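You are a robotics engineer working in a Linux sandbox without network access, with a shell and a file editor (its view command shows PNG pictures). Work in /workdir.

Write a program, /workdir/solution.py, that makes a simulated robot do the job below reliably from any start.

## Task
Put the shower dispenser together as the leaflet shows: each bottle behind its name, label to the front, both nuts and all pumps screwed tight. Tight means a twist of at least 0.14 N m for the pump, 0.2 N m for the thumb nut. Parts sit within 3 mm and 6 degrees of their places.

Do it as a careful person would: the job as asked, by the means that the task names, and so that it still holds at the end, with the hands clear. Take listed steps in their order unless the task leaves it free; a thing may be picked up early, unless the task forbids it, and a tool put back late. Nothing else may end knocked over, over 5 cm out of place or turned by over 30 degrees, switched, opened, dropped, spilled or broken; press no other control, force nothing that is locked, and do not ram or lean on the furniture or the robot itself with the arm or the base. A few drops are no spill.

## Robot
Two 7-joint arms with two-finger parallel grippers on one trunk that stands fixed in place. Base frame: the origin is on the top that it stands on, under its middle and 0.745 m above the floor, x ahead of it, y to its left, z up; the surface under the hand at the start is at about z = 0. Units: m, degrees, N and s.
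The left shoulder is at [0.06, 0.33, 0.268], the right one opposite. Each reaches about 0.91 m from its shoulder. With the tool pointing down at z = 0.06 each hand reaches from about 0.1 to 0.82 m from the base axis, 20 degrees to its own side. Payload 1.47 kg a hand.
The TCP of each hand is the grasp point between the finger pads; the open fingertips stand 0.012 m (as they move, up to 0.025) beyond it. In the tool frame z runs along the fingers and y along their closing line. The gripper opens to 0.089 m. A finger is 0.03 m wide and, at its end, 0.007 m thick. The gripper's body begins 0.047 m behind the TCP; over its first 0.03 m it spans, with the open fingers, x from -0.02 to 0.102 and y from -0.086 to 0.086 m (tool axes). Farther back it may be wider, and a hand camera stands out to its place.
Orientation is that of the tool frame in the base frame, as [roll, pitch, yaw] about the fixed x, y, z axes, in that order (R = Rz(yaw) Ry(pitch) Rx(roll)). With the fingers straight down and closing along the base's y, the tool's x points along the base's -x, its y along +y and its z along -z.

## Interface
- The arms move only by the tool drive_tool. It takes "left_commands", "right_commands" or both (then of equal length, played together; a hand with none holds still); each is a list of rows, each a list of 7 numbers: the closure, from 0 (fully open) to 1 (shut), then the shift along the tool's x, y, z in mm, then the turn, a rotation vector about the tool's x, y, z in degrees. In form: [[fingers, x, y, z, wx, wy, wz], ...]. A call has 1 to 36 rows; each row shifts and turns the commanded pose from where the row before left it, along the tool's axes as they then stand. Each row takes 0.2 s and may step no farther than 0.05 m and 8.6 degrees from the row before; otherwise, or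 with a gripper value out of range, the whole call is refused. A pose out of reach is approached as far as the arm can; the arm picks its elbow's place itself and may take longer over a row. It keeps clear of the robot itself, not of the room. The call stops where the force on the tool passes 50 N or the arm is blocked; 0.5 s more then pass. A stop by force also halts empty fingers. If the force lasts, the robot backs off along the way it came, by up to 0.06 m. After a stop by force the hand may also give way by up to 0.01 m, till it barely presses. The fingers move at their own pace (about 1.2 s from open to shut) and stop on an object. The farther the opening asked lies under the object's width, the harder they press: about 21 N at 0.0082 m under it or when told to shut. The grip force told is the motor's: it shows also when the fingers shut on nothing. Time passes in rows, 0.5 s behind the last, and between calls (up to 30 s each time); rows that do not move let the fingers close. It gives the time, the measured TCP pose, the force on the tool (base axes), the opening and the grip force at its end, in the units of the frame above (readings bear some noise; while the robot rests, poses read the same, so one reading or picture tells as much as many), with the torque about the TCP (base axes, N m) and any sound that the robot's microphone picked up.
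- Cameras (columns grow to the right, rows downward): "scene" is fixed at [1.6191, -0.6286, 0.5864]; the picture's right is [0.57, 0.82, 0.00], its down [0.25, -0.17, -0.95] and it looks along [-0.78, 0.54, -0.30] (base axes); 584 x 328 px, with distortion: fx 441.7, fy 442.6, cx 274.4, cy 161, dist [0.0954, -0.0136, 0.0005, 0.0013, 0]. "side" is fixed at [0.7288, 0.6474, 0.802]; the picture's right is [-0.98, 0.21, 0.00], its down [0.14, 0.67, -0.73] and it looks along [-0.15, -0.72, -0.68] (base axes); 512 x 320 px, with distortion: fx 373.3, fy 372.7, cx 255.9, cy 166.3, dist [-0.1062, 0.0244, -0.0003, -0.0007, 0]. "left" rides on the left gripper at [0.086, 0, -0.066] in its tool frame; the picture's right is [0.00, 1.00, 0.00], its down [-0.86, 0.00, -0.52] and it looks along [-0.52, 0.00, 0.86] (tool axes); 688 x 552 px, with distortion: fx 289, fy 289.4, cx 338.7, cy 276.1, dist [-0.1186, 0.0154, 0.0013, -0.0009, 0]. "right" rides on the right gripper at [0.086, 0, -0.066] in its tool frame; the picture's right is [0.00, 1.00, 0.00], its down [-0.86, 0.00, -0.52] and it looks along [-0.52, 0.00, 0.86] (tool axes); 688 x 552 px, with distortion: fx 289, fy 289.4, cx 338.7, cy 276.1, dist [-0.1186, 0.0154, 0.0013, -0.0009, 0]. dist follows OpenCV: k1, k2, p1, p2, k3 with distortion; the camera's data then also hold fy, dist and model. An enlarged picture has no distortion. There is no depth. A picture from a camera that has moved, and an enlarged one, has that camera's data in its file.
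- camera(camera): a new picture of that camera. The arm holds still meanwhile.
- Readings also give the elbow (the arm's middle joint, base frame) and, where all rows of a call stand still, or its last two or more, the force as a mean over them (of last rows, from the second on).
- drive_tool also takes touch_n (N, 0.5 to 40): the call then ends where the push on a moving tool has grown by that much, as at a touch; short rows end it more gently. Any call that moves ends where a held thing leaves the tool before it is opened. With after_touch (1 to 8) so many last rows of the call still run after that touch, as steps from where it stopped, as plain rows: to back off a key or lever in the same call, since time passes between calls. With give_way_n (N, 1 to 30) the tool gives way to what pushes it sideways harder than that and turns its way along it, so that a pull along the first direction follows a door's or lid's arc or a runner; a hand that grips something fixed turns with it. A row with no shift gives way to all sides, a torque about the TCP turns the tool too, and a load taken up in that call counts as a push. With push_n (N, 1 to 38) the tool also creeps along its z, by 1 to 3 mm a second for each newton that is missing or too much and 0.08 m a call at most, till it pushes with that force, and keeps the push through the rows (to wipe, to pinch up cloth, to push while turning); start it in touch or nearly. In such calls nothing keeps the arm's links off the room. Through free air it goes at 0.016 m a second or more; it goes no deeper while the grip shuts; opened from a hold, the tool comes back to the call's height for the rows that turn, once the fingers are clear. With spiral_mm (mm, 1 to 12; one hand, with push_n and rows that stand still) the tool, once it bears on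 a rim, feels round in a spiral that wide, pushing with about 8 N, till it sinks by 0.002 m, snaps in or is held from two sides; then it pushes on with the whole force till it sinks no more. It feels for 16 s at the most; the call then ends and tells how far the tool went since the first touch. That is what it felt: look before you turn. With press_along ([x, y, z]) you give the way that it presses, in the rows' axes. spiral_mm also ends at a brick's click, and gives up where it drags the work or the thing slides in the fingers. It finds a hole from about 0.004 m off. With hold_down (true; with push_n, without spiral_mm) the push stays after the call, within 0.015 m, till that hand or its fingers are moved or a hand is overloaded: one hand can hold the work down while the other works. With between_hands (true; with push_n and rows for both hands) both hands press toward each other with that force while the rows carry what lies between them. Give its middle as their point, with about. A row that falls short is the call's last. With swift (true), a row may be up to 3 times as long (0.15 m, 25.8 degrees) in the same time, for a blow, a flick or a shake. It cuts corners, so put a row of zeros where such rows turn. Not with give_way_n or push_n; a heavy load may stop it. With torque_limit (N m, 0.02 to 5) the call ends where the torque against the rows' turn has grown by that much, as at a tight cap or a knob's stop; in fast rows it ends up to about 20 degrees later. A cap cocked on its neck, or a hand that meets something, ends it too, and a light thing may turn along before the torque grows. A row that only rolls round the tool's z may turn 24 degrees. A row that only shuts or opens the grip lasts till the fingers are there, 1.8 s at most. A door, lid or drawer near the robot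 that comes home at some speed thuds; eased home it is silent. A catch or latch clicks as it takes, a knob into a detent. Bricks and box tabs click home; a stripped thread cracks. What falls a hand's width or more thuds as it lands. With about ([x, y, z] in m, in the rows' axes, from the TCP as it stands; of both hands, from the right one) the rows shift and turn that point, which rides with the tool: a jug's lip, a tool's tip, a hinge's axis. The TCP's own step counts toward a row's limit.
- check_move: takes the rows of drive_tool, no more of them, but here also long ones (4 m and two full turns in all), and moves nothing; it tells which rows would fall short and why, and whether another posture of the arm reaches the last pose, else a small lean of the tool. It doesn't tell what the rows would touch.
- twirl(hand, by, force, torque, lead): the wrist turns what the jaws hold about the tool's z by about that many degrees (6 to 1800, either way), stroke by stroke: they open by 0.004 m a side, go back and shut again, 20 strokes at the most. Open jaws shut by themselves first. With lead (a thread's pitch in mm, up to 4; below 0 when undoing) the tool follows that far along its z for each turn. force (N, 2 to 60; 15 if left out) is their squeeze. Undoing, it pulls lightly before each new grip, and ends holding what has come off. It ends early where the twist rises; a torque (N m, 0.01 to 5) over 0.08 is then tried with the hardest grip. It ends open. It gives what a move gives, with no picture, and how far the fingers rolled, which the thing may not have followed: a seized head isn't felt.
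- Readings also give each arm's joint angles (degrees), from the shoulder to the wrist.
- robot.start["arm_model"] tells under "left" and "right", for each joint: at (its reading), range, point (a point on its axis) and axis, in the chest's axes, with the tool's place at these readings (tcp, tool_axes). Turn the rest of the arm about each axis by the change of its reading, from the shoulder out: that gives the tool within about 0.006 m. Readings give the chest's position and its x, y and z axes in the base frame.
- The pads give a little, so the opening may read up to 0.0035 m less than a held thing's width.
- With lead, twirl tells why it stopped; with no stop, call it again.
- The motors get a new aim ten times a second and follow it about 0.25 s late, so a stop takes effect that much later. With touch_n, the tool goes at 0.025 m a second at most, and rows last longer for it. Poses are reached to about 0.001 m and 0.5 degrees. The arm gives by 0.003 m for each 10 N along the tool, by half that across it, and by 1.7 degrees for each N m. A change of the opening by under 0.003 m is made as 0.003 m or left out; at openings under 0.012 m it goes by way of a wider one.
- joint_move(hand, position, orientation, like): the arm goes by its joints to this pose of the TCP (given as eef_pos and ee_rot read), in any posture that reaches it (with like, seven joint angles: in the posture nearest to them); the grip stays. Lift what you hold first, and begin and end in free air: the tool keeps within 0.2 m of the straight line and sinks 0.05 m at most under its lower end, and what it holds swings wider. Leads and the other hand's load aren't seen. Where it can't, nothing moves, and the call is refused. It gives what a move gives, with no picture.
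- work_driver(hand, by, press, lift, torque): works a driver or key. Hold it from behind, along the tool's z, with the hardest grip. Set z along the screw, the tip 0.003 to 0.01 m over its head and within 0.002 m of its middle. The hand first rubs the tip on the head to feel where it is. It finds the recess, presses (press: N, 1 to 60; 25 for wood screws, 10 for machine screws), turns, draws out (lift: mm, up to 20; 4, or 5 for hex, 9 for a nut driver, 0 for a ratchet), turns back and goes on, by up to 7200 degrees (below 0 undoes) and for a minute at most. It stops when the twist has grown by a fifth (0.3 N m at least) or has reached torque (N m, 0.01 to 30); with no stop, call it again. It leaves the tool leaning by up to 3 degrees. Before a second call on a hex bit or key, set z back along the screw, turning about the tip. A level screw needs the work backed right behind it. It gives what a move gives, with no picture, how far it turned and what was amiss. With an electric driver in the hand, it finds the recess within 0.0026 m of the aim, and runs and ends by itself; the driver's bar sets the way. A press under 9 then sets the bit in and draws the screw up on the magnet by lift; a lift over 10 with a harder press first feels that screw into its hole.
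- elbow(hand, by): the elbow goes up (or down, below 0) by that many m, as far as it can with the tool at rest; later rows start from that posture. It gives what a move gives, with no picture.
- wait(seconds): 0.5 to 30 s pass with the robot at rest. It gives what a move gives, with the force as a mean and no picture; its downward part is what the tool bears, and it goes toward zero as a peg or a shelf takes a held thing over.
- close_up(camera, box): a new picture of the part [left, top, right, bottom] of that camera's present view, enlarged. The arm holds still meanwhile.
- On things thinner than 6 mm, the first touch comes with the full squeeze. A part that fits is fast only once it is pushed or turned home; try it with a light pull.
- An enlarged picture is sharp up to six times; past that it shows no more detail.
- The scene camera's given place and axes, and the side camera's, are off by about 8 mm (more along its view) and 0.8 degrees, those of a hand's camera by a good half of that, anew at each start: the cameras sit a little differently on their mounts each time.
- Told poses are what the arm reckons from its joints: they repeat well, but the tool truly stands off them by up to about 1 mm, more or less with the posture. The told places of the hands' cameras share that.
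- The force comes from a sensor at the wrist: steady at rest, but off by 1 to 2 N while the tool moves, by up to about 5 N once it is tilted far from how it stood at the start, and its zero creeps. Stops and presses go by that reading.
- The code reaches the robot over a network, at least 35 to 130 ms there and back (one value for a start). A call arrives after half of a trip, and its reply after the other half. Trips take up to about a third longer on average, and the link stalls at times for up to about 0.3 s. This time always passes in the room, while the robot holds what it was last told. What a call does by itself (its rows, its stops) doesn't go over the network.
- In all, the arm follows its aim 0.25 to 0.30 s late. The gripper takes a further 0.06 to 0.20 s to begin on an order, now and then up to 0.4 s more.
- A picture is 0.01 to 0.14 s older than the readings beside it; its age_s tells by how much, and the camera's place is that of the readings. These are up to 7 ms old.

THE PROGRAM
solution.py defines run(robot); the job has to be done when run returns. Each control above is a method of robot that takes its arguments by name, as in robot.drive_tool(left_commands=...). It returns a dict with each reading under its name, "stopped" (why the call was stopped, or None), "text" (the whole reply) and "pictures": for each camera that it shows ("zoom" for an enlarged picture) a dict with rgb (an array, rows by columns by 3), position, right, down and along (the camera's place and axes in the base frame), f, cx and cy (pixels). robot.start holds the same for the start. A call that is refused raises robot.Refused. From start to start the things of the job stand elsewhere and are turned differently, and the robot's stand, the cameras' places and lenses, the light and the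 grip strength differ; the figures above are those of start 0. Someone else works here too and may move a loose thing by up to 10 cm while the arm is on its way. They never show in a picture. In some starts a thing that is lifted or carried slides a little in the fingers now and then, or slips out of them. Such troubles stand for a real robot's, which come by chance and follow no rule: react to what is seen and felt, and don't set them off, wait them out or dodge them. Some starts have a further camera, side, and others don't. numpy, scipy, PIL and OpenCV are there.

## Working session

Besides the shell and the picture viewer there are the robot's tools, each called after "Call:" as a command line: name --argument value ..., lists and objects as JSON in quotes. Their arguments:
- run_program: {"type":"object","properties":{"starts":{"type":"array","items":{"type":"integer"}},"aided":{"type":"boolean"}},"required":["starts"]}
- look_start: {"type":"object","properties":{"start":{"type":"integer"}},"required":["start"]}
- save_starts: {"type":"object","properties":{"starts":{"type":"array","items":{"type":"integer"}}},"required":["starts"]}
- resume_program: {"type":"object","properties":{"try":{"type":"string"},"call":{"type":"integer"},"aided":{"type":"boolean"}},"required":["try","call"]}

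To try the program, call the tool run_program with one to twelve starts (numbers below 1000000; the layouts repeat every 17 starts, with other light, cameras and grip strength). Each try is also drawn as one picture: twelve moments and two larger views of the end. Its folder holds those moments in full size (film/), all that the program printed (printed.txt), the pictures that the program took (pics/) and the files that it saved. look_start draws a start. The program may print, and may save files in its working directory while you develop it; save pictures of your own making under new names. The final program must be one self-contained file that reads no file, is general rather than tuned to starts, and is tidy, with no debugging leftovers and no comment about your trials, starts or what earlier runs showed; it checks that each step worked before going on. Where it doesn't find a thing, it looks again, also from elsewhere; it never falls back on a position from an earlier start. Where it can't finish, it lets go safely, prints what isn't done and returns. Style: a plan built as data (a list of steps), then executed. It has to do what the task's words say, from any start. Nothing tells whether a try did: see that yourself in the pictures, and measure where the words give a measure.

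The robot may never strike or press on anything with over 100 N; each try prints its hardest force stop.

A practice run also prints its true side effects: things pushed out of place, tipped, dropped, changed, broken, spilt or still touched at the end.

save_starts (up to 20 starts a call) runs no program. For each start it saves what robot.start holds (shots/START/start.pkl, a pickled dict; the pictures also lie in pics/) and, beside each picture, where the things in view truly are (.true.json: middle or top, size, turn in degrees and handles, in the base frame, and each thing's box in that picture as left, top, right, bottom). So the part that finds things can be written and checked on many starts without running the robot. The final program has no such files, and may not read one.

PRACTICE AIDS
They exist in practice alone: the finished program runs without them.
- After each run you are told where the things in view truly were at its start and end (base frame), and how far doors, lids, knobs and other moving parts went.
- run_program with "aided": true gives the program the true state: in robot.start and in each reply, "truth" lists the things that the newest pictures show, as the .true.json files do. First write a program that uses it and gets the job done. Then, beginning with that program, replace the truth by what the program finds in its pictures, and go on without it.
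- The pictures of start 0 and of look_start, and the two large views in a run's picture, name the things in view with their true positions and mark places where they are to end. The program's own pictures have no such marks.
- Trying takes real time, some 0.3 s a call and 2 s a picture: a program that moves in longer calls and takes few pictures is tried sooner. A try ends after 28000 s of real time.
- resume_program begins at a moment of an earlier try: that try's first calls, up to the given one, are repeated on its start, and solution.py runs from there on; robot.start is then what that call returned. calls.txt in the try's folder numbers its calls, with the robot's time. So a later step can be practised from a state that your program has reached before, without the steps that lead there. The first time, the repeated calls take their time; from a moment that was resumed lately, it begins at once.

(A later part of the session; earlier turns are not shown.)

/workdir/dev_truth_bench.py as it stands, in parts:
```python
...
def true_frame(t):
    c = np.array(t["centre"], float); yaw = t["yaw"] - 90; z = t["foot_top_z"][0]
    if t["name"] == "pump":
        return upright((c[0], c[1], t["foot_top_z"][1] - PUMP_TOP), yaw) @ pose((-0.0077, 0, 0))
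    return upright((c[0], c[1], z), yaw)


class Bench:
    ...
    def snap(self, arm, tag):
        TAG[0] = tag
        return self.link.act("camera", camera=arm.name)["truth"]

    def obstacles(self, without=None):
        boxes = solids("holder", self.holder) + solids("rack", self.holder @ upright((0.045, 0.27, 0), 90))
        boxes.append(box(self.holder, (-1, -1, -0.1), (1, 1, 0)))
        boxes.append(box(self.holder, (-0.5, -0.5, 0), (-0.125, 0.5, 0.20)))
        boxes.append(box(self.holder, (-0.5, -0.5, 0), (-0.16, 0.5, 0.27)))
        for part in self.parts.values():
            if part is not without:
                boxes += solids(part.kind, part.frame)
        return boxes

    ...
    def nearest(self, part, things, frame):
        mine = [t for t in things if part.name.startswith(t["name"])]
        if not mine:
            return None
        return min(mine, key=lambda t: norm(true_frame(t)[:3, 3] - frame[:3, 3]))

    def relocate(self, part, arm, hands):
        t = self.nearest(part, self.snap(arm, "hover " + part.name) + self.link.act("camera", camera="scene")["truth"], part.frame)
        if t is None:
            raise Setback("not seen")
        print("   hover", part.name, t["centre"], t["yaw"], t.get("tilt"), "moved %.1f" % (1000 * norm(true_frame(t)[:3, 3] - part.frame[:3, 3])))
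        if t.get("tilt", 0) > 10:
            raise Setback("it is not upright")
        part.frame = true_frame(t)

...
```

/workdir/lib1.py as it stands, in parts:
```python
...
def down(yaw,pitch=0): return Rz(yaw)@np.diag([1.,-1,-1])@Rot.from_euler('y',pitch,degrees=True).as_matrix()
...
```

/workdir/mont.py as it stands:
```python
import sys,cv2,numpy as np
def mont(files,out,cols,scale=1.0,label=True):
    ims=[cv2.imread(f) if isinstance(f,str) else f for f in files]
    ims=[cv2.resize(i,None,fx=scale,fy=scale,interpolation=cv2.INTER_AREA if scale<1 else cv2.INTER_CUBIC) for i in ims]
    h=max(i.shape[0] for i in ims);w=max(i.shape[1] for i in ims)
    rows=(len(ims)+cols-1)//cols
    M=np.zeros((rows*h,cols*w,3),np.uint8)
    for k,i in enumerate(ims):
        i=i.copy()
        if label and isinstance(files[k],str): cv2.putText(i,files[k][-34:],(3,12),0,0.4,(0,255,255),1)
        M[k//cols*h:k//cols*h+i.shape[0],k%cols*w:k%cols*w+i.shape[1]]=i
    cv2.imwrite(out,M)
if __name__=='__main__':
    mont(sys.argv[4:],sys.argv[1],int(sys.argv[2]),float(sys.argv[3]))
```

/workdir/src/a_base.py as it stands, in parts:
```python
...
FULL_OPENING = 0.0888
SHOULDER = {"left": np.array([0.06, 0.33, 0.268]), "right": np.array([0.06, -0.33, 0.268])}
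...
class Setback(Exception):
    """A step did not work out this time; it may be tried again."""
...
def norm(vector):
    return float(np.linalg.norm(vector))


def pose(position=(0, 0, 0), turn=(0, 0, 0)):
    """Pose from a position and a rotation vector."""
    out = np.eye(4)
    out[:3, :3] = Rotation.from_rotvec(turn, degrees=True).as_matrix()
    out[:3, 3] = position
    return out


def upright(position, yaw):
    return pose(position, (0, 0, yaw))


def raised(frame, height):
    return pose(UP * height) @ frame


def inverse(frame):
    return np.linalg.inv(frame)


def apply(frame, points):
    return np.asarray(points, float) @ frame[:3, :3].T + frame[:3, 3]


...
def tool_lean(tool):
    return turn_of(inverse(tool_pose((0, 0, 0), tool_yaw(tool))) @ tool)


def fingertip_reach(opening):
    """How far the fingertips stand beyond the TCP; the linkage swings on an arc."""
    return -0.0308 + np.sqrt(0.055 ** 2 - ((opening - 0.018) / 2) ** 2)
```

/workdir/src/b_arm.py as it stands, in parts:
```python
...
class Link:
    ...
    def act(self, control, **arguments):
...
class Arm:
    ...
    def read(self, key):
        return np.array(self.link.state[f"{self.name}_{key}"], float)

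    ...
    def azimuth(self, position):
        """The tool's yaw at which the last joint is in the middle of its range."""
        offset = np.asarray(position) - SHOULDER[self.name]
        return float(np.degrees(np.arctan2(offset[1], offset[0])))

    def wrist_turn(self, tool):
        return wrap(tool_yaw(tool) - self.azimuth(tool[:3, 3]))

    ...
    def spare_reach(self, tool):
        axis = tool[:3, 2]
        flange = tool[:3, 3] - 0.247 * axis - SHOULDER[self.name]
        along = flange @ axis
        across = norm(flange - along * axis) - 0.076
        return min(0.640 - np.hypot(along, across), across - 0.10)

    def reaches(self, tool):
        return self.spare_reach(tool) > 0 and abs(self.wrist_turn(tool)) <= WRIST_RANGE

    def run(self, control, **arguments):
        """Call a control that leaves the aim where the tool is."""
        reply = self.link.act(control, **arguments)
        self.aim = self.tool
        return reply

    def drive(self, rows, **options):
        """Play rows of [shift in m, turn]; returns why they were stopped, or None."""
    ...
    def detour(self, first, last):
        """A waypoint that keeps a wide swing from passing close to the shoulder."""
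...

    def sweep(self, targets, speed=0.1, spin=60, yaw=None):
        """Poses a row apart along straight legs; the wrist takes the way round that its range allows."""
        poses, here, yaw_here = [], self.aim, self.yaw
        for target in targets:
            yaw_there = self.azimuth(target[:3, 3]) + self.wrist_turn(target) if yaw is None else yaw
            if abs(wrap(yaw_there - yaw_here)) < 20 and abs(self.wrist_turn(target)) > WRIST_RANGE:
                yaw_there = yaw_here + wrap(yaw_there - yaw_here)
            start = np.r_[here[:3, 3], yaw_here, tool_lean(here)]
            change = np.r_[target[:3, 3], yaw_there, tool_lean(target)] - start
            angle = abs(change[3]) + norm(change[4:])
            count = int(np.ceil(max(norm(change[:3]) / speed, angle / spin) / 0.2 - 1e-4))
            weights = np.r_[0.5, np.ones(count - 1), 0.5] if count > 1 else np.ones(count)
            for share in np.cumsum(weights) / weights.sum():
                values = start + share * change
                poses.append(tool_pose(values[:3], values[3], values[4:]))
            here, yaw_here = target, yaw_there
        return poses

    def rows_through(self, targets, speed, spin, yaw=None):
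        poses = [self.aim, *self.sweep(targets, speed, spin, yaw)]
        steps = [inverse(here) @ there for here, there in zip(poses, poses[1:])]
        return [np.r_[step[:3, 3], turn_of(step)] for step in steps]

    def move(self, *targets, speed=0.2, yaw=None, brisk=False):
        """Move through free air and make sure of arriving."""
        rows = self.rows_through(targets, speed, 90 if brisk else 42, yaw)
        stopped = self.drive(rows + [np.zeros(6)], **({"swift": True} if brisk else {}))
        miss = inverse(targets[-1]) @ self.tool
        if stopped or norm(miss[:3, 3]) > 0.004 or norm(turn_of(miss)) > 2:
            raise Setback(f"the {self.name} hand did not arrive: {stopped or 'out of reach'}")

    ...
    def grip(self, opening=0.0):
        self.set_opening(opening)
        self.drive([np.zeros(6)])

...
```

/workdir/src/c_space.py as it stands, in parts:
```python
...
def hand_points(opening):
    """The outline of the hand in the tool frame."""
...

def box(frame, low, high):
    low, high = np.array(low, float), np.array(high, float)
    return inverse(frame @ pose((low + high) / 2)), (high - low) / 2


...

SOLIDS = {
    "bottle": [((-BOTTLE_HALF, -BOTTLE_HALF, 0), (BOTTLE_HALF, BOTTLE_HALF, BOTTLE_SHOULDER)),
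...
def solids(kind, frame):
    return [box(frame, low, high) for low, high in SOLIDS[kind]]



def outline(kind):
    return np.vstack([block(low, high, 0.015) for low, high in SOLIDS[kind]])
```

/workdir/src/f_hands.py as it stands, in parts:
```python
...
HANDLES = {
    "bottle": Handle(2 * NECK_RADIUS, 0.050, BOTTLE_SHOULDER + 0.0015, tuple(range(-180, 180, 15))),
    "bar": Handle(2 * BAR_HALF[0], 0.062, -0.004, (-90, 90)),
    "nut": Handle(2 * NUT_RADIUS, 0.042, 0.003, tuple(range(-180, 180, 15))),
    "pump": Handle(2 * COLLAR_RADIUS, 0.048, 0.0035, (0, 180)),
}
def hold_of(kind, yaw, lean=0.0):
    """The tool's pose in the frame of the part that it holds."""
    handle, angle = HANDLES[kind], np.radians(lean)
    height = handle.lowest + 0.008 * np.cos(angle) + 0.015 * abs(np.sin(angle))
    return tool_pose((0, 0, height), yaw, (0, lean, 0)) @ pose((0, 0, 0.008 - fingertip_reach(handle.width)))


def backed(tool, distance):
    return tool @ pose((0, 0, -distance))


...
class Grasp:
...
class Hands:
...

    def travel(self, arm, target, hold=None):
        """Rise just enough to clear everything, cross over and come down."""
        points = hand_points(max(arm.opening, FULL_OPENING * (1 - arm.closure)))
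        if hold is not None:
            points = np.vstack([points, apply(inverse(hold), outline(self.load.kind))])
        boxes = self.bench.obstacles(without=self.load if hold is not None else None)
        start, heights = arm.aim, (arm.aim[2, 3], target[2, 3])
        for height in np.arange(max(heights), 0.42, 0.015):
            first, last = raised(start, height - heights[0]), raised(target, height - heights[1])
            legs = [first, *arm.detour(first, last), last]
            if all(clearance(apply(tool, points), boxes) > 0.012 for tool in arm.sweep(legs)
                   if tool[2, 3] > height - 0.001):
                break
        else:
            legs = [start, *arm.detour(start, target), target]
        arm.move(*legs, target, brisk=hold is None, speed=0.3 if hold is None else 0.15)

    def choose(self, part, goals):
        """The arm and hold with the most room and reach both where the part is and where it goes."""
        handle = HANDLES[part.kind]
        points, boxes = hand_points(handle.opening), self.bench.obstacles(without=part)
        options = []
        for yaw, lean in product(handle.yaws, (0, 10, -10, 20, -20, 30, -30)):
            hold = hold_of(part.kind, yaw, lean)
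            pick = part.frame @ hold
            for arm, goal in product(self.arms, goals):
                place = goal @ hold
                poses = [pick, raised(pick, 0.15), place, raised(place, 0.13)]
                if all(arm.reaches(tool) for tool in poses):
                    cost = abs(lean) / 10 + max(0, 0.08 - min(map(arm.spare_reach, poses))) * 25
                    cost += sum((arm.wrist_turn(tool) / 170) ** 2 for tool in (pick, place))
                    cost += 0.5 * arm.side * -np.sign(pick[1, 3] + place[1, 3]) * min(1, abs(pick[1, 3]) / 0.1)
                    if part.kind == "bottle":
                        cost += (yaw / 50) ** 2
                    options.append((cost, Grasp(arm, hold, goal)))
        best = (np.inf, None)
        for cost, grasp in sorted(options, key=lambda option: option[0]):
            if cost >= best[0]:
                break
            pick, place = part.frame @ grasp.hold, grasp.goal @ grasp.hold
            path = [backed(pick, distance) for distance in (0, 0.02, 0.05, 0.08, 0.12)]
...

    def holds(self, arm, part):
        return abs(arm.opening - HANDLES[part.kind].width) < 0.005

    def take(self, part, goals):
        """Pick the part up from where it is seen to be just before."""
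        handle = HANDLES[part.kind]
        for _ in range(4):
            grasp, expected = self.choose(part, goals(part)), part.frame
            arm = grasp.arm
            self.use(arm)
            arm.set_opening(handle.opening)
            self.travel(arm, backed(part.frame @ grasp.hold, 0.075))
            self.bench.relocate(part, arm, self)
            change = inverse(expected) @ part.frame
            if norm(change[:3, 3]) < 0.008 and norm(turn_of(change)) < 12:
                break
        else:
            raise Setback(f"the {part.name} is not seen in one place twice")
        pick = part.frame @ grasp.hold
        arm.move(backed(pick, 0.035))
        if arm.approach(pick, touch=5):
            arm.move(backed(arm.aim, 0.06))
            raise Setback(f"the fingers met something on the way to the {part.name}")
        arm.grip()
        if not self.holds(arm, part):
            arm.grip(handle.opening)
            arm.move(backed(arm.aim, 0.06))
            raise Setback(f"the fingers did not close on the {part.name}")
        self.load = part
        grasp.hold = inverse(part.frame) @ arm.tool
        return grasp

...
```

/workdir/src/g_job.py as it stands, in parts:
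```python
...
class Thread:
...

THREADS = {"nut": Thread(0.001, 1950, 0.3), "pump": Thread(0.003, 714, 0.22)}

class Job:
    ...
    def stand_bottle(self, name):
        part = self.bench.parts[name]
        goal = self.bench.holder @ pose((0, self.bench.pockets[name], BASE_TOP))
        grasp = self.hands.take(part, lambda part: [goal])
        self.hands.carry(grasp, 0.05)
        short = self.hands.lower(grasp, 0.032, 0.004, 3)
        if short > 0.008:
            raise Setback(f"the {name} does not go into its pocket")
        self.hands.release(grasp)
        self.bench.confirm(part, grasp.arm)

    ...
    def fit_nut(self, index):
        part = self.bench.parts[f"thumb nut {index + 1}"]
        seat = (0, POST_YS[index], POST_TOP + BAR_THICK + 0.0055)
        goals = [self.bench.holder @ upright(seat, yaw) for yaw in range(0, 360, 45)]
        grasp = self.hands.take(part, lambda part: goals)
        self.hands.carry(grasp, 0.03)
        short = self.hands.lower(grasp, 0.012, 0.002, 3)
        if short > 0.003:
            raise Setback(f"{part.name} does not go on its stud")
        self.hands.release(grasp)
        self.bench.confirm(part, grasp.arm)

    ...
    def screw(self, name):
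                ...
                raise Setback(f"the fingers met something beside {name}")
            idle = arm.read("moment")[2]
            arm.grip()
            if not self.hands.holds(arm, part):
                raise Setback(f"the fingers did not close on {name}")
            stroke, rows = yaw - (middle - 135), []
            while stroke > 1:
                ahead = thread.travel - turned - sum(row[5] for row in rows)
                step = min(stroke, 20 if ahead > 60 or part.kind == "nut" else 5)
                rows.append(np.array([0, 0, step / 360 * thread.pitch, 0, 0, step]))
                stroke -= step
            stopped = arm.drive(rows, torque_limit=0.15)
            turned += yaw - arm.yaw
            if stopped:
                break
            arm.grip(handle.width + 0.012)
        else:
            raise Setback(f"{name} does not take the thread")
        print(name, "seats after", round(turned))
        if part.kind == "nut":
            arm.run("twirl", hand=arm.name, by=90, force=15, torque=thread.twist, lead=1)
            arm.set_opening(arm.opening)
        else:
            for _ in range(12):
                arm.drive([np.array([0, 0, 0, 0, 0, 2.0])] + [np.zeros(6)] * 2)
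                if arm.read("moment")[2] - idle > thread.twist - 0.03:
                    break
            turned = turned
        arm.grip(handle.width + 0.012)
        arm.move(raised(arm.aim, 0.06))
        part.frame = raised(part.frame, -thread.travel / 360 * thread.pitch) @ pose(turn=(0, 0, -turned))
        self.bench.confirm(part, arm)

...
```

```bash
cd /workdir && grep -n "" runs/016_start6/log.txt | sed -n '205,262p' | cut -c1-300 | sed 's/; the commanded pose.*//' ; ls runs/016_start6/film runs/016_start6/pics | head -40
```

```text
205:177 393 l drive 17 {'swift': 1.0} [0.4995, 0.1255, 0.1586] [179.9, 0.3, 110.1] F [0.0, -0.2, 0.2] M [0.03, 0.0, 0.0] op 0.0372 0.0 j [21, 4, 0, 135] 
206:178 395 l drive 1  [0.4998, 0.1256, 0.1586] [179.9, 0.3, 110.0] F [2.0, 0.5, 0.0] M [0.06, -0.04, 0.1] op 0.0252 25.3 j [21, 4, 0, 135] 
207:179 396 l drive 14 {'torque_limit': 0.15} [0.4999, 0.1262, 0.1583] [179.8, 0.3, 95.1] F [0.7, 1.3, -0.2] M [0.05, -0.02, -0.31] op 0.0252 24.6 j [20, 5, 0, 120] stopped in row 3 (left hand): the torque grew by the amount asked
208:thumb nut 2 seats after 2175
209:180 408 l twirl 0 {'by': 90.0, 'force': 15.0, 'torque': 0.3, 'lead': 1.0} [0.4996, 0.1274, 0.1581] [179.9, 0.3, 91.0] F [0.2, -0.3, 0.0] M [0.04, 0.02, 0.0] op 0.0384 0.0 j [20, 5, -1, 116] fingers rolled: 1.0 | strokes: 2 | stopped: the twist at the wrist rose to the torque asked for
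210:181 409 l drive 1  [0.4996, 0.1274, 0.1581] [179.9, 0.3, 91.0] F [0.0, -0.2, -0.1] M [0.02, -0.01, 0.0] op 0.0384 0.1 j [20, 5, -1, 116] 
211:182 410 l drive 4  [0.4999, 0.1266, 0.218] [179.8, 0.3, 91.0] F [0.2, 0.0, 0.1] M [0.0, 0.02, 0.0] op 0.038 0.0 j [20, 5, 0, 116] 
212:183 camera left placed thumb nut 2
213:   placed thumb nut 2 [-0.4 -0.1 -0.1] 2.7 tilt 0
214:done: screw thumb nut 2 tight
215:184 412 l drive 6 {'swift': 1.0} [0.5826, 0.2508, 0.2237] [179.9, -0.1, 45.1] F [0.1, 0.0, 0.0] M [0.0, 0.01, -0.01] op 0.048 0.0 j [8, 0, 0, 54] 
216:185 camera left hover pump 1
217:186 camera scene hover pump 1
218:   hover pump 1 [0.588, 0.256, 0.091] 135.0 0 moved 0.0
219:187 414 l drive 4  [0.5826, 0.2505, 0.1829] [179.9, -0.1, 45.1] F [0.0, 0.0, 0.2] M [-0.01, 0.0, 0.0] op 0.048 0.0 j [8, 0, 0, 54] 
220:188 416 l drive 8 {'touch_n': 5.0} [0.5829, 0.2504, 0.1477] [179.9, -0.1, 45.1] F [0.1, 0.2, 0.1] M [-0.04, 0.01, 0.0] op 0.048 0.0 j [8, 0, 0, 54] 
221:189 418 l drive 1  [0.5831, 0.2503, 0.1483] [179.9, -0.1, 45.1] F [0.0, 0.2, 0.2] M [-0.02, 0.01, 0.0] op 0.0328 25.5 j [8, 0, 0, 54] 
222:190 421 l drive 10  [0.5825, 0.2505, 0.2633] [179.9, -0.1, 45.1] F [0.1, -0.1, -0.3] M [0.01, 0.02, 0.0] op 0.0328 24.9 j [8, 0, 0, 54] 
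223:191 425 l drive 17  [0.3636, -0.0102, 0.2993] [179.8, -0.1, -50.8] F [0.4, 0.2, -0.5] M [-0.03, 0.05, -0.02] op 0.0328 25.0 j [28, 19, 2, -4] 
224:192 camera left held pump 1
225:   held pump 1 [ 0.6 -1.4 -0. ] -0.1 tilt 0
226:193 426 l drive 2  [0.3636, -0.0105, 0.2857] [179.8, -0.1, -50.8] F [0.1, -0.1, 0.1] M [0.0, 0.01, 0.0] op 0.0328 25.0 j [28, 20, 2, -4] 
227:194 428 l drive 5 {'touch_n': 2.0} [0.3635, -0.0103, 0.2689] [179.8, 0.0, -51.3] F [0.2, -0.2, -0.3] M [0.02, 0.02, 0.0] op 0.0328 24.9 j [28, 20, 2, -4] 
228:195 430 l drive 8  [0.3635, -0.0109, 0.1846] [179.8, 0.0, -51.0] F [0.2, 0.0, -0.1] M [-0.01, 0.03, 0.01] op 0.0328 24.7 j [28, 20, 0, -3] 
229:196 432 l drive 6 {'touch_n': 3.0} [0.3638, -0.0106, 0.1734] [179.8, 0.0, -50.9] F [0.0, 0.3, 0.5] M [-0.02, 0.01, 0.0] op 0.0328 25.0 j [28, 20, 0, -2] stopped in row 6 (left hand): the force on the tool changed by as much as was asked
230:197 433 l drive 1  [0.3638, -0.0106, 0.1734] [179.8, 0.0, -50.9] F [0.1, 0.0, 0.1] M [-0.01, 0.01, -0.01] op 0.0444 0.0 j [28, 20, 0, -2] 
231:198 435 l drive 4  [0.3637, -0.011, 0.2336] [179.8, 0.0, -50.8] F [0.1, 0.0, -0.1] M [-0.01, 0.01, 0.0] op 0.0444 0.1 j [28, 20, 1, -4] 
232:199 camera left placed pump 1
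233:   placed pump 1 [-0.4 -1.4 -0.2] 0.0 tilt 0
234:done: fit pump 1
235:200 436 l drive 3 {'swift': 1.0} [0.3646, -0.0103, 0.2184] [-179.7, -0.3, -36.2] F [0.1, 0.1, 0.0] M [-0.02, 0.0, 0.0] op 0.0444 0.0 j [28, 20, 0, 12] 
236:201 439 l drive 10 {'touch_n': 5.0} [0.3642, -0.0106, 0.1734] [-179.8, -0.2, -36.2] F [0.3, 0.2, 0.0] M [-0.04, 0.03, 0.0] op 0.0444 0.0 j [28, 21, -1, 13] 
237:202 440 l drive 1  [0.3649, -0.0104, 0.1737] [-179.9, -0.1, -36.2] F [0.6, 0.5, 0.2] M [0.05, -0.06, 0.0] op 0.0328 25.0 j [28, 21, -1, 12] 
238:203 442 l drive 8 {'torque_limit': 0.15} [0.3641, -0.011, 0.1724] [-179.8, 0.1, 176.8] F [0.4, -0.7, 0.3] M [-0.23, -0.03, 0.01] op 0.0328 24.5 j [25, 23, 0, -135] 
239:204 444 l drive 1  [0.3649, -0.0104, 0.1717] [179.7, 0.0, 176.8] F [0.2, 0.3, -0.1] M [-0.05, 0.03, 0.0] op 0.044 0.0 j [25, 23, -1, -134] 
240:205 448 l drive 16 {'swift': 1.0} [0.3645, -0.0101, 0.2139] [179.9, 0.0, -3.3] F [0.1, 0.1, 0.2] M [-0.02, 0.01, 0.0] op 0.044 0.0 j [23, 25, 1, 44] 
241:206 450 l drive 10 {'touch_n': 5.0} [0.3641, -0.0105, 0.1712] [179.9, 0.0, -3.4] F [0.3, 0.2, -0.1] M [-0.04, 0.04, 0.0] op 0.044 0.2 j [23, 25, -1, 45] 
242:207 452 l drive 1  [0.364, -0.0106, 0.1721] [179.8, 0.0, -3.4] F [0.2, 0.0, 0.0] M [-0.02, 0.02, 0.0] op 0.0328 24.8 j [23, 25, 0, 45] 
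243:208 454 l drive 9 {'torque_limit': 0.15} [0.3643, -0.0103, 0.1705] [179.8, -0.1, 176.6] F [-0.3, 0.5, 2.9] M [0.03, 0.03, 0.02] op 0.0328 24.8 j [21, 28, -1, -134] 
244:209 456 l drive 1  [0.3642, -0.0106, 0.1697] [-180.0, -0.1, 176.9] F [0.2, 0.1, 0.1] M [-0.02, 0.02, -0.01] op 0.044 0.0 j [20, 28, -1, -134] 
245:210 459 l drive 15 {'swift': 1.0} [0.3649, -0.0101, 0.2121] [-180.0, 0.1, -3.1] F [0.3, 0.4, 0.0] M [-0.07, 0.04, 0.0] op 0.044 0.0 j [18, 29, 1, 44] 
246:211 462 l drive 10 {'touch_n': 5.0} [0.3645, -0.0106, 0.1699] [-180.0, 0.2, -3.2] F [0.4, 0.1, -0.1] M [-0.02, 0.05, -0.01] op 0.044 0.0 j [19, 30, -1, 46] 
247:212 464 l drive 1  [0.3647, -0.0107, 0.1702] [-180.0, 0.1, -3.2] F [0.1, 0.1, 0.1] M [-0.04, 0.0, -0.01] op 0.0328 24.7 j [19, 30, -1, 46] 
248:213 466 l drive 9 {'torque_limit': 0.15} [0.364, -0.0102, 0.1689] [179.9, 0.0, 176.7] F [-0.8, 0.8, 1.0] M [0.16, 0.03, 0.03] op 0.0328 25.1 j [16, 32, -1, -134] 
249:214 468 l drive 1  [0.364, -0.0106, 0.1689] [179.8, -0.1, 176.6] F [0.3, 0.1, 0.0] M [-0.03, 0.04, 0.0] op 0.044 0.1 j [16, 32, -1, -134] 
250:215 472 l drive 16 {'swift': 1.0} [0.3642, -0.0105, 0.2104] [-180.0, 0.0, -3.2] F [0.2, 0.1, 0.2] M [-0.02, 0.02, 0.0] op 0.044 0.1 j [15, 33, 1, 44] 
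251:216 474 l drive 10 {'touch_n': 5.0} [0.3647, -0.0102, 0.1691] [-179.9, 0.0, -3.2] F [0.1, 0.1, 0.0] M [-0.03, 0.01, 0.0] op 0.044 0.1 j [15, 33, -1, 46] 
252:217 475 l drive 1  [0.3647, -0.0102, 0.1694] [-179.9, 0.0, -3.2] F [0.1, 0.1, 0.1] M [-0.01, 0.0, 0.0] op 0.0328 24.8 j [15, 33, -1, 46] 
253:218 478 l drive 12 {'torque_limit': 0.15} [0.3641, -0.0104, 0.1678] [-179.9, -0.1, 176.9] F [0.2, 0.2, 0.2] M [-0.01, 0.03, 0.02] op 0.0328 24.7 j [13, 35, -1, -134] 
254:219 480 l drive 1  [0.3641, -0.0104, 0.1678] [-179.9, -0.1, 176.8] F [0.0, 0.4, 0.2] M [-0.06, 0.0, 0.0] op 0.044 0.1 j [13, 35, -1, -134] 
255:220 484 l drive 16 {'swift': 1.0} [0.3648, -0.0107, 0.2095] [179.9, -0.1, -3.3] F [0.1, 0.1, 0.2] M [-0.02, 0.02, 0.0] op 0.044 0.0 j [12, 36, 1, 44] 
256:221 486 l drive 10 {'touch_n': 5.0} [0.3645, -0.0107, 0.1673] [179.9, -0.1, -3.4] F [0.0, 0.5, -0.1] M [-0.08, -0.01, 0.0] op 0.044 0.1 j [12, 36, -2, 46] 
257:222 488 l drive 1  [0.3645, -0.0106, 0.1673] [179.9, -0.1, -3.4] F [0.1, 0.2, -0.1] M [-0.04, 0.0, 0.0] op 0.0328 25.0 j [12, 36, -1, 46] 
258:223 489 l drive 36 {'torque_limit': 0.15} [0.3645, -0.0106, 0.167] [179.8, -0.1, -23.3] F [0.0, 0.1, 0.1] M [-0.04, 0.0, 0.0] op 0.0328 25.0 j [12, 36, -1, 26] stopped in row 5 (left hand): the torque grew by the amount asked
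259:pump 1 seats after 707
260:224 490 l drive 3  [0.3646, -0.0104, 0.167] [179.8, -0.1, -25.1] F [0.1, 0.4, 0.2] M [-0.03, 0.0, 0.15] op 0.0328 24.5 j [12, 36, -1, 24] 
261:225 492 l drive 3  [0.3645, -0.0104, 0.167] [179.8, -0.1, -27.0] F [0.0, 0.2, 0.0] M [-0.05, 0.01, 0.18] op 0.0328 24.9 j [12, 37, -1, 22] 
262:226 493 l drive 3  [0.3645, -0.0103, 0.167] [179.7, -0.1, -28.9] F [0.0, 0.2, -0.1] M [-0.06, 0.0, 0.2] op 0.0328 24.7 j [12, 37, -1, 20] 
runs/016_start6/film:
00_0s.png
01_36s.png
02_57s.png
03_92s.png
04_110s.png
05_177s.png
06_223s.png
07_319s.png
08_408s.png
09_525s.png
10_589s.png
11_681s.png

runs/016_start6/pics:
000_left.json
000_left.png
000_right.json
000_right.png
000_scene.json
000_scene.png
000_side.json
000_side.png
004_left.json
004_left.png
006_left.json
006_left.png
009_left.json
009_left.png
011_left.json
011_left.png
015_right.json
015_right.png
018_right.json
018_right.png
020_right.json
020_right.png
023_right.json
023_right.png
025_right.json
```

```bash
cd /workdir && python3 mont.py v/a.png 3 0.9 runs/016_start6/pics/000_scene.png runs/016_start6/pics/000_side.png runs/016_start6/pics/000_right.png $(ls runs/016_start6/pics/0{03,05,07,09,12,14}*.png | head -6)
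```

```text
ls: cannot access 'runs/016_start6/pics/003*.png': No such file or directory
ls: cannot access 'runs/016_start6/pics/005*.png': No such file or directory
ls: cannot access 'runs/016_start6/pics/007*.png': No such file or directory
ls: cannot access 'runs/016_start6/pics/012*.png': No such file or directory
ls: cannot access 'runs/016_start6/pics/014*.png': No such file or directory
```

View /workdir/v/a.png

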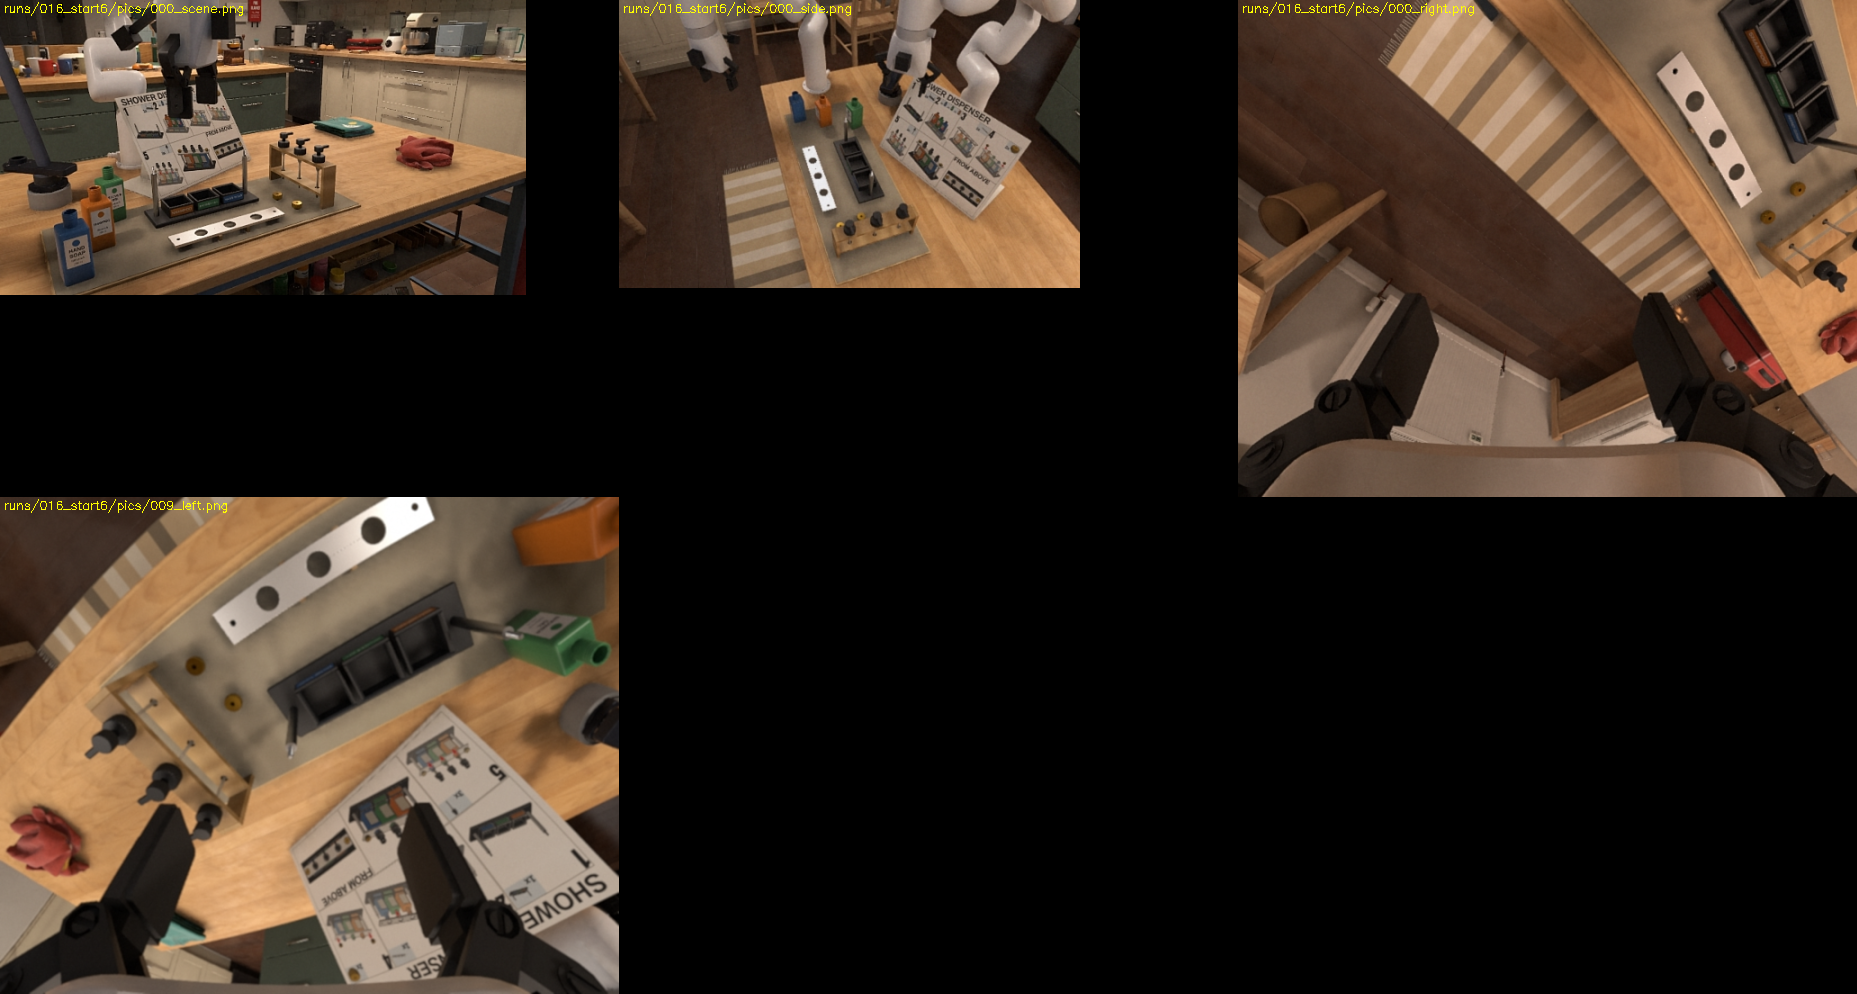

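```bash
cd /workdir && python3 mont.py v/a.png 3 1.1 $(for s in 6 12 15 3 9 13; do echo shots/$s/pics/*scene.png; done) $(for s in 6 12 15; do echo shots/$s/pics/*side.png; done) ; head -14 runs/016_start6/calls.txt | cut -c1-150
```

```text
1 3.7 s drive_tool
2 8.2 s drive_tool
3 8.3 s camera
4 11.0 s drive_tool
5 11.1 s camera
6 14.0 s drive_tool
7 14.1 s camera
8 16.6 s drive_tool
9 16.7 s camera
10 20.8 s drive_tool
11 24.9 s drive_tool
12 25.0 s camera
13 27.9 s drive_tool
14 28.0 s camera
```

View /workdir/v/a.png

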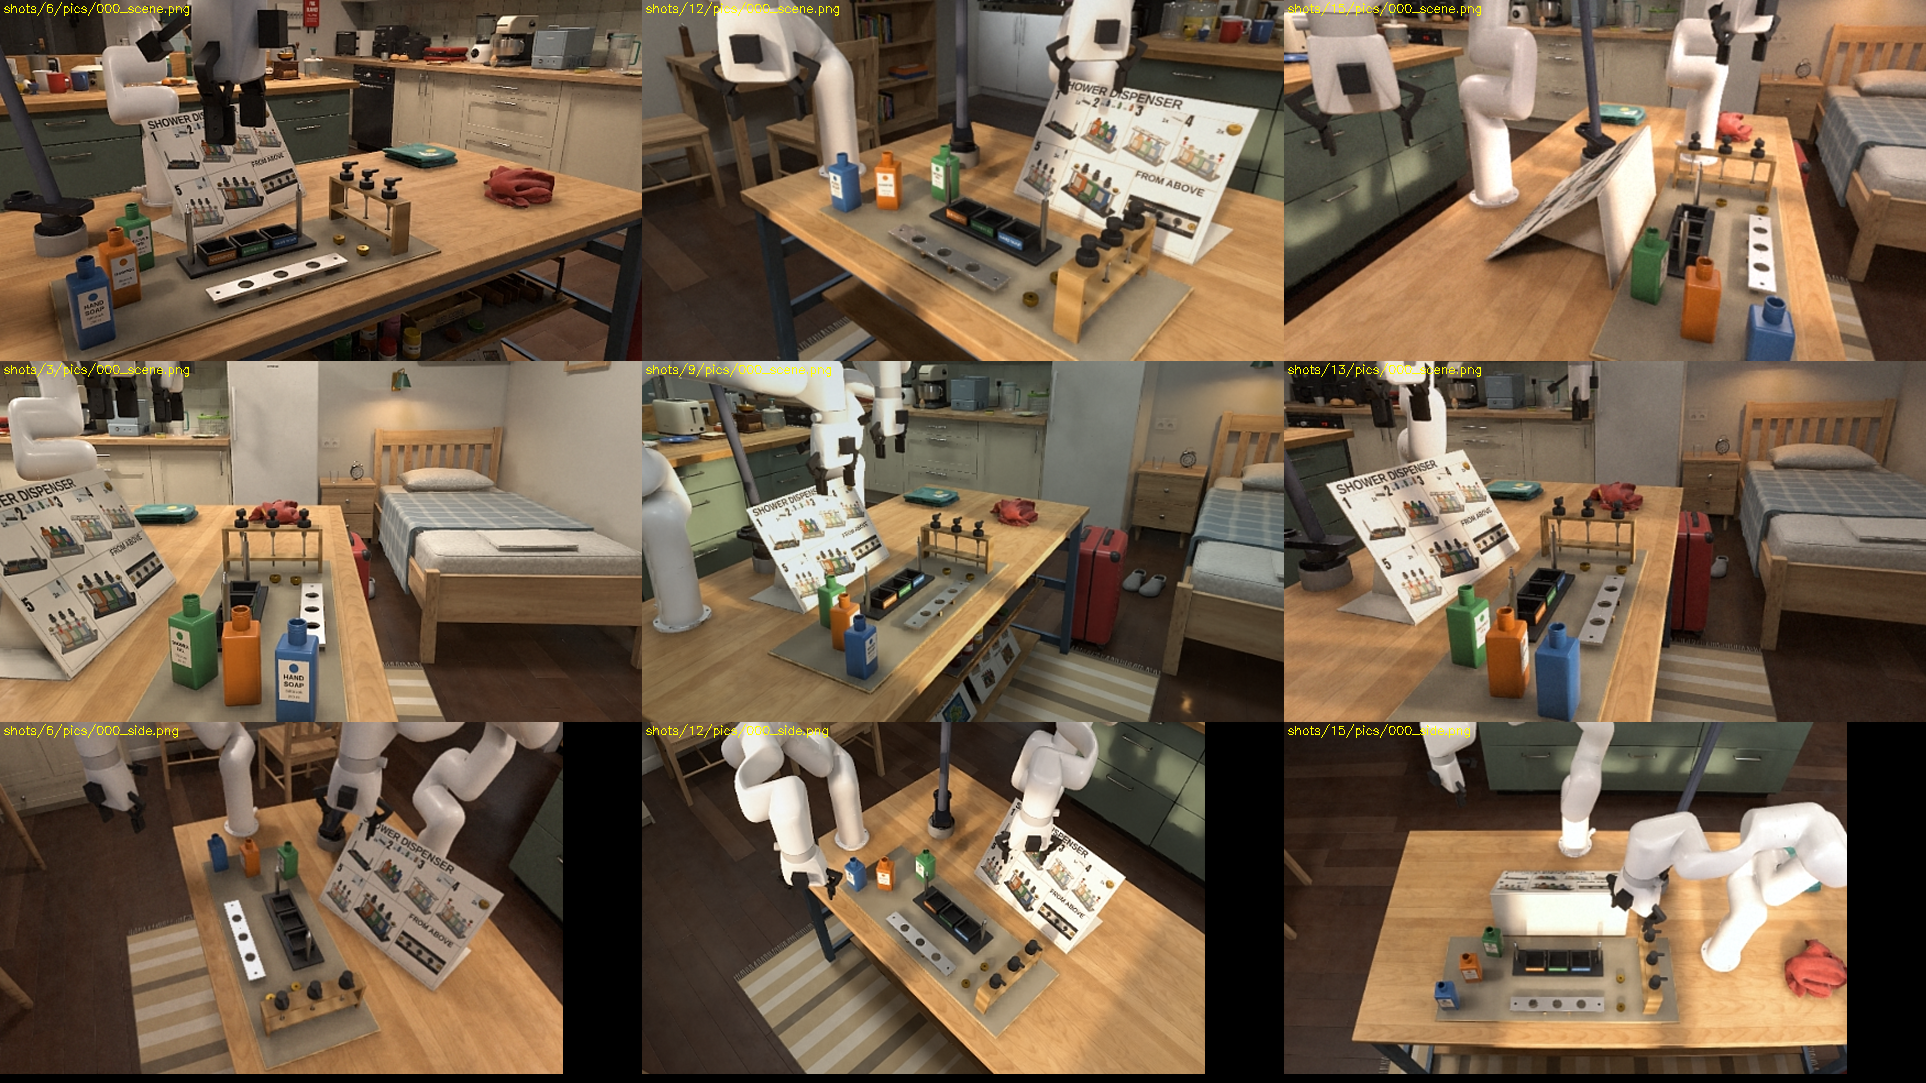

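```bash
cd /workdir && python3 - <<'EOF'
s=open('src/c_space.py').read()
old=s[s.index("def box("):s.index("SOLIDS =")]
new='''class Box:
    def __init__(self, frame, low, high):
        low, high = np.array(low, float), np.array(high, float)
        middle = frame @ pose((low + high) / 2)
        self.into, self.half = inverse(middle), (high - low) / 2
        extent = np.abs(middle[:3, :3]) @ self.half
        self.low, self.high = middle[:3, 3] - extent, middle[:3, 3] + extent

    def distance(self, points):
        beyond = np.abs(apply(self.into, points)) - self.half
        return np.linalg.norm(np.maximum(beyond, 0), axis=1) + np.minimum(beyond.max(axis=1), 0)


def clearance(points, boxes, enough=0.02):
    """The least distance from the points to the boxes, below zero where one is inside."""
    low, high = points.min(axis=0) - enough, points.max(axis=0) + enough
    near = [box for box in boxes if (box.low < high).all() and (box.high > low).all()]
    return min([enough] + [float(box.distance(points).min()) for box in near])


'''
s=s.replace(old,new).replace("[box(frame, low, high)","[Box(frame, low, high)")
open('src/c_space.py','w').write(s)

s=open('dev_truth_bench.py').read()
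s=s.replace("append(box(","append(Box(")
s=s.replace("        for part in self.parts.values():\n            if part is not without:","        boxes.append(Box(np.eye(4), (-0.1, -0.05, 0), (0.125, 0.05, 0.6)))\n        for part in self.parts.values():\n            if part is not without:")
s=s.replace('''self.snap(arm, "hover " + part.name) + self.link.act("camera", camera="scene")["truth"], part.frame)''','''self.snap(arm, "hover " + part.name), part.frame)
        if t is None or norm(true_frame(t)[:3, 3] - part.frame[:3, 3]) > 0.03:
            t = self.nearest(part, self.link.act("camera", camera="scene")["truth"] + ([t] if t else []), part.frame)''')
open('dev_truth_bench.py','w').write(s)

s=open('src/a_base.py').read()
s=s.replace('''    out[:3, :3] = Rotation.from_rotvec(turn, degrees=True).as_matrix()
''','''    out[:3, :3] = cv2.Rodrigues(np.radians(np.array(turn, float)))[0]
''')
open('src/a_base.py','w').write(s)

s=open('src/f_hands.py').read()
old=s[s.index("    def travel("):s.index("    def holds(")]
new='''    def travel(self, arm, target, hold=None):
        """Rise just enough to clear everything, cross over and come down."""
        points = hand_points(max(arm.opening, FULL_OPENING * (1 - arm.closure)))
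        if hold is not None:
            points = np.vstack([points, apply(inverse(hold), outline(self.load.kind))])
        boxes = self.bench.obstacles(without=self.load if hold is not None else None)
        start, best = arm.aim, (-np.inf, [])
        for height in np.arange(min(start[2, 3], target[2, 3]), 0.40, 0.015):
            first, last = (arm.within_reach(raised(tool, max(0, height - tool[2, 3]))) for tool in (start, target))
            legs = [first, *arm.detour(first, last), last]
            room = min(clearance(apply(tool, points), boxes, 0.015) for tool in [first] + arm.sweep(legs[1:], first))
            if room > best[0] + 0.001:
                best = (room, legs)
            if room > 0.014:
                break
        if best[0] < 0:
            raise Setback(f"the {arm.name} hand finds no free way")
        arm.move(*best[1], target, brisk=hold is None, speed=0.3 if hold is None else 0.15)

    def choose(self, part, goal):
        """The arm and hold with the most room and reach both where the part is and where it goes."""
        handle = HANDLES[part.kind]
        points, boxes = hand_points(handle.opening), self.bench.obstacles(without=part)
        points = points[points[:, 2] < fingertip_reach(handle.opening) - 0.012]
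        options = []
        for yaw, lean, arm in product(handle.yaws, (0, 10, -10, 20, -20, 30, -30), self.arms):
            hold = hold_of(part.kind, yaw, lean)
            pick, own_goal = part.frame @ hold, goal
            if part.kind == "nut":
                outward = arm.azimuth(goal[:3, 3]) + (180 if lean < 0 and arm.spare_reach(goal @ hold) < 0 else 0)
                own_goal = upright(goal[:3, 3], outward - yaw)
            place = own_goal @ hold
            poses = [pick, raised(pick, 0.15), place, raised(place, 0.13)]
            if all(arm.reaches(tool) for tool in poses):
                cost = abs(lean) / 7 + max(0, 0.04 - min(map(arm.spare_reach, poses))) * 40
                cost += sum((arm.wrist_turn(tool) / 170) ** 2 for tool in (pick, place))
                cost += 0.3 * (norm(arm.position - pick[:3, 3]) > 0.35)
                cost += (yaw / 50) ** 2 if part.kind == "bottle" else 0
                options.append((cost, Grasp(arm, hold, own_goal)))
        best = (np.inf, None)
        for cost, grasp in sorted(options, key=lambda option: option[0]):
            if cost >= best[0]:
                break
            pick, place = part.frame @ grasp.hold, grasp.goal @ grasp.hold
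            path = [backed(pick, distance) for distance in (0, 0.02, 0.05, 0.08, 0.12)]
            path += [raised(pick, height) for height in (0.03, 0.06, 0.1)] + [place, raised(place, 0.03)]
            room = 0.012
            for tool in path:
                room = clearance(apply(tool, points), boxes, room) if room > 0.002 else room
            if room > 0.002 and cost + (0.012 - room) * 400 < best[0]:
                best = (cost + (0.012 - room) * 400, grasp)
        if best[1] is None:
            raise Setback(f"no hand can get at the {part.name}")
        return best[1]

'''
s=s.replace(old,new).replace("def take(self, part, goals)","def take(self, part, goal)").replace("goals(part)","goal")
s=s.replace('''                outward = arm.azimuth(goal[:3, 3]) + (180 if lean < 0 and arm.spare_reach(goal @ hold) < 0 else 0)
                own_goal = upright(goal[:3, 3], outward - yaw)
''','''                own_goal = upright(goal[:3, 3], arm.azimuth(goal[:3, 3]) - yaw)
''')
open('src/f_hands.py','w').write(s)

s=open('src/b_arm.py').read()
s=s.replace('''    def sweep(self, targets, speed=0.1, spin=60, yaw=None):''','''    def within_reach(self, tool):
        """The pose, drawn in toward the shoulder as far as the arm needs."""
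        inward = upright((0, 0, 0), self.azimuth(tool[:3, 3]))[:3, 0] * -0.01
        for _ in range(15):
            if self.spare_reach(tool) > 0.003 or norm(tool[:2, 3] - SHOULDER[self.name][:2]) < 0.4:
                break
            tool = pose(inward) @ tool
        return tool

    def sweep(self, targets, start, speed=0.1, spin=60, yaw=None):''')
s=s.replace("poses, here, yaw_here = [], self.aim, self.yaw","poses, here, yaw_here = [], start, self.yaw")
s=s.replace("self.sweep(targets, speed, spin, yaw)","self.sweep(targets, self.aim, speed, spin, yaw)")
s=s.replace("            start = np.r_[here[:3, 3], yaw_here, tool_lean(here)]","            before = np.r_[here[:3, 3], yaw_here, tool_lean(here)]").replace("tool_lean(target)] - start","tool_lean(target)] - before").replace("values = start + share","values = before + share")
open('src/b_arm.py','w').write(s)

s=open('src/g_job.py').read()
s=s.replace("lambda part: [goal]","goal").replace('''        goals = [self.bench.holder @ upright(seat, yaw) for yaw in range(0, 360, 45)]
        grasp = self.hands.take(part, lambda part: goals)''','''        grasp = self.hands.take(part, self.bench.holder @ pose(seat))''')
s=s.replace("Thread(0.001, 1950, 0.3)","Thread(0.001, 2160, 0.3)")
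s=s.replace('''20 if ahead > 60 or part.kind == "nut" else 5)''','''20 if ahead > 60 else 4)''')
s=s.replace("torque_limit=0.15","torque_limit=0.12")
old=s[s.index('''        if part.kind == "nut":
            arm.run("twirl"'''):s.index("        arm.grip(handle.width + 0.012)\n        arm.move(raised(arm.aim, 0.06))")]
s=s.replace(old,'''        for _ in range(12):
            arm.drive([np.array([0, 0, 0, 0, 0, 2.0])] + [np.zeros(6)] * 2)
            if arm.read("moment")[2] - idle > thread.twist - 0.02:
                break
        else:
            arm.run("twirl", hand=arm.name, by=20, force=45, torque=thread.twist, lead=1)
''')
open('src/g_job.py','w').write(s)
EOF
cat > dev_noscrew.py <<'EOF'
PLAN = [s for s in PLAN if s[1] is not Job.screw]
EOF
cat src/a_base.py src/b_arm.py src/c_space.py dev_truth_bench.py src/f_hands.py src/g_job.py dev_noscrew.py dev_log.py > solution.py && python3 mock.py 1 6 15 16 9 | grep -v "hover\|done:"
```

```text
=== start 1
      shampoo bottle right yaw 0 lean [0. 0. 0.] wrist -10 -36 spare 0.181 0.137
      shower gel bottle right yaw 0 lean [0. 0. 0.] wrist -34 -41 spare 0.242 0.094
      hand soap bottle right yaw 15 lean [ 0. 10.  0.] wrist 11 -31 spare 0.152 0.087
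      locking bar left yaw -90 lean [0. 0. 0.] wrist -66 -60 spare 0.066 0.175
      thumb nut 1 left yaw 105 lean [  0. -10.   0.] wrist -69 0 spare 0.202 0.054
      thumb nut 2 left yaw 165 lean [ -0. -10.   0.] wrist -83 0 spare 0.134 0.167
      pump 1 left yaw 0 lean [0. 0. 0.] wrist 89 30 spare 0.249 0.131
      pump 2 left yaw 0 lean [0. 0. 0.] wrist 89 24 spare 0.197 0.167
      pump 3 left yaw 0 lean [0. 0. 0.] wrist 89 17 spare 0.125 0.196
[147] real time 1 cpu 2
sim time 199.5999999999981
=== start 6
      shampoo bottle left yaw 0 lean [0. 0. 0.] wrist 29 3 spare 0.157 0.237
      shower gel bottle left yaw 0 lean [0. 0. 0.] wrist 34 -6 spare 0.250 0.236
      hand soap bottle right yaw 0 lean [0. 0. 0.] wrist -53 -91 spare 0.055 0.118
      locking bar right yaw 90 lean [0. 0. 0.] wrist 14 -1 spare 0.188 0.187
      thumb nut 1 left yaw -90 lean [0. 0. 0.] wrist -115 0 spare 0.153 0.228
      thumb nut 2 left yaw -60 lean [  0. -10.   0.] wrist -117 0 spare 0.105 0.158
      pump 1 left yaw 0 lean [0. 0. 0.] wrist 54 -3 spare 0.170 0.230
      pump 2 left yaw 0 lean [0. 0. 0.] wrist 58 -12 spare 0.109 0.228
      pump 3 left yaw 0 lean [ 0. 10.  0.] wrist 62 -20 spare 0.067 0.261
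[296] real time 2 cpu 3
sim time 208.59999999999775
=== start 15
      shampoo bottle right yaw 0 lean [0. 0. 0.] wrist 36 14 spare 0.070 0.177
      shower gel bottle right yaw 0 lean [0. 0. 0.] wrist 21 6 spare 0.174 0.188
      hand soap bottle right yaw 0 lean [ 0. 30.  0.] wrist 34 -2 spare 0.071 0.199
      locking bar left yaw -90 lean [0. 0. 0.] wrist -19 -4 spare 0.165 0.177
      thumb nut 1 right yaw -90 lean [0. 0. 0.] wrist -104 0 spare 0.138 0.159
      thumb nut 2 left yaw -90 lean [0. 0. 0.] wrist 16 0 spare 0.208 0.225
      pump 1 left yaw 180 lean [0. 0. 0.] wrist -2 -100 spare 0.076 0.102
      pump 2 right yaw 0 lean [0. 0. 0.] wrist 69 0 spare 0.109 0.181
      pump 3 left yaw 180 lean [0. 0. 0.] wrist -32 -101 spare 0.122 0.234
[447] real time 2 cpu 5
sim time 216.59999999999738
=== start 16
      shampoo bottle right yaw 0 lean [0. 0. 0.] wrist 7 -22 spare 0.200 0.207
      shower gel bottle right yaw 0 lean [0. 0. 0.] wrist -15 -29 spare 0.237 0.178
      hand soap bottle right yaw 0 lean [0. 0. 0.] wrist 84 -35 spare 0.115 0.142
      locking bar right yaw 90 lean [0. 0. 0.] wrist 67 61 spare 0.070 0.180
      thumb nut 1 right yaw 0 lean [0. 0. 0.] wrist -39 0 spare 0.053 0.218
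      thumb nut 2 left yaw -165 lean [0. 0. 0.] wrist -15 0 spare 0.087 0.156
      pump 1 left yaw 0 lean [ 0. 10.  0.] wrist 109 41 spare 0.230 0.070
      pump 2 left yaw 0 lean [0. 0. 0.] wrist 106 36 spare 0.179 0.082
      pump 3 left yaw 0 lean [0. 0. 0.] wrist 104 31 spare 0.109 0.125
[594] real time 1 cpu 6
sim time 197.79999999999814
=== start 9
      shampoo bottle right yaw 0 lean [0. 0. 0.] wrist -6 -35 spare 0.239 0.204
      shower gel bottle right yaw 0 lean [0. 0. 0.] wrist -31 -41 spare 0.214 0.163
      hand soap bottle right yaw 0 lean [0. 0. 0.] wrist 0 -46 spare 0.160 0.116
      locking bar right yaw 90 lean [0. 0. 0.] wrist 57 49 spare 0.068 0.164
      thumb nut 1 left yaw -90 lean [0. 0. 0.] wrist -75 0 spare 0.240 0.104
      thumb nut 2 left yaw -45 lean [ -0. -10.   0.] wrist -32 0 spare 0.122 0.195
      pump 1 left yaw 0 lean [0. 0. 0.] wrist 96 37 spare 0.201 0.137
      pump 2 left yaw 0 lean [0. 0. 0.] wrist 95 31 spare 0.243 0.180
      pump 3 left yaw 0 lean [0. 0. 0.] wrist 94 25 spare 0.172 0.217
[741] real time 1 cpu 7
sim time 199.5999999999981
```

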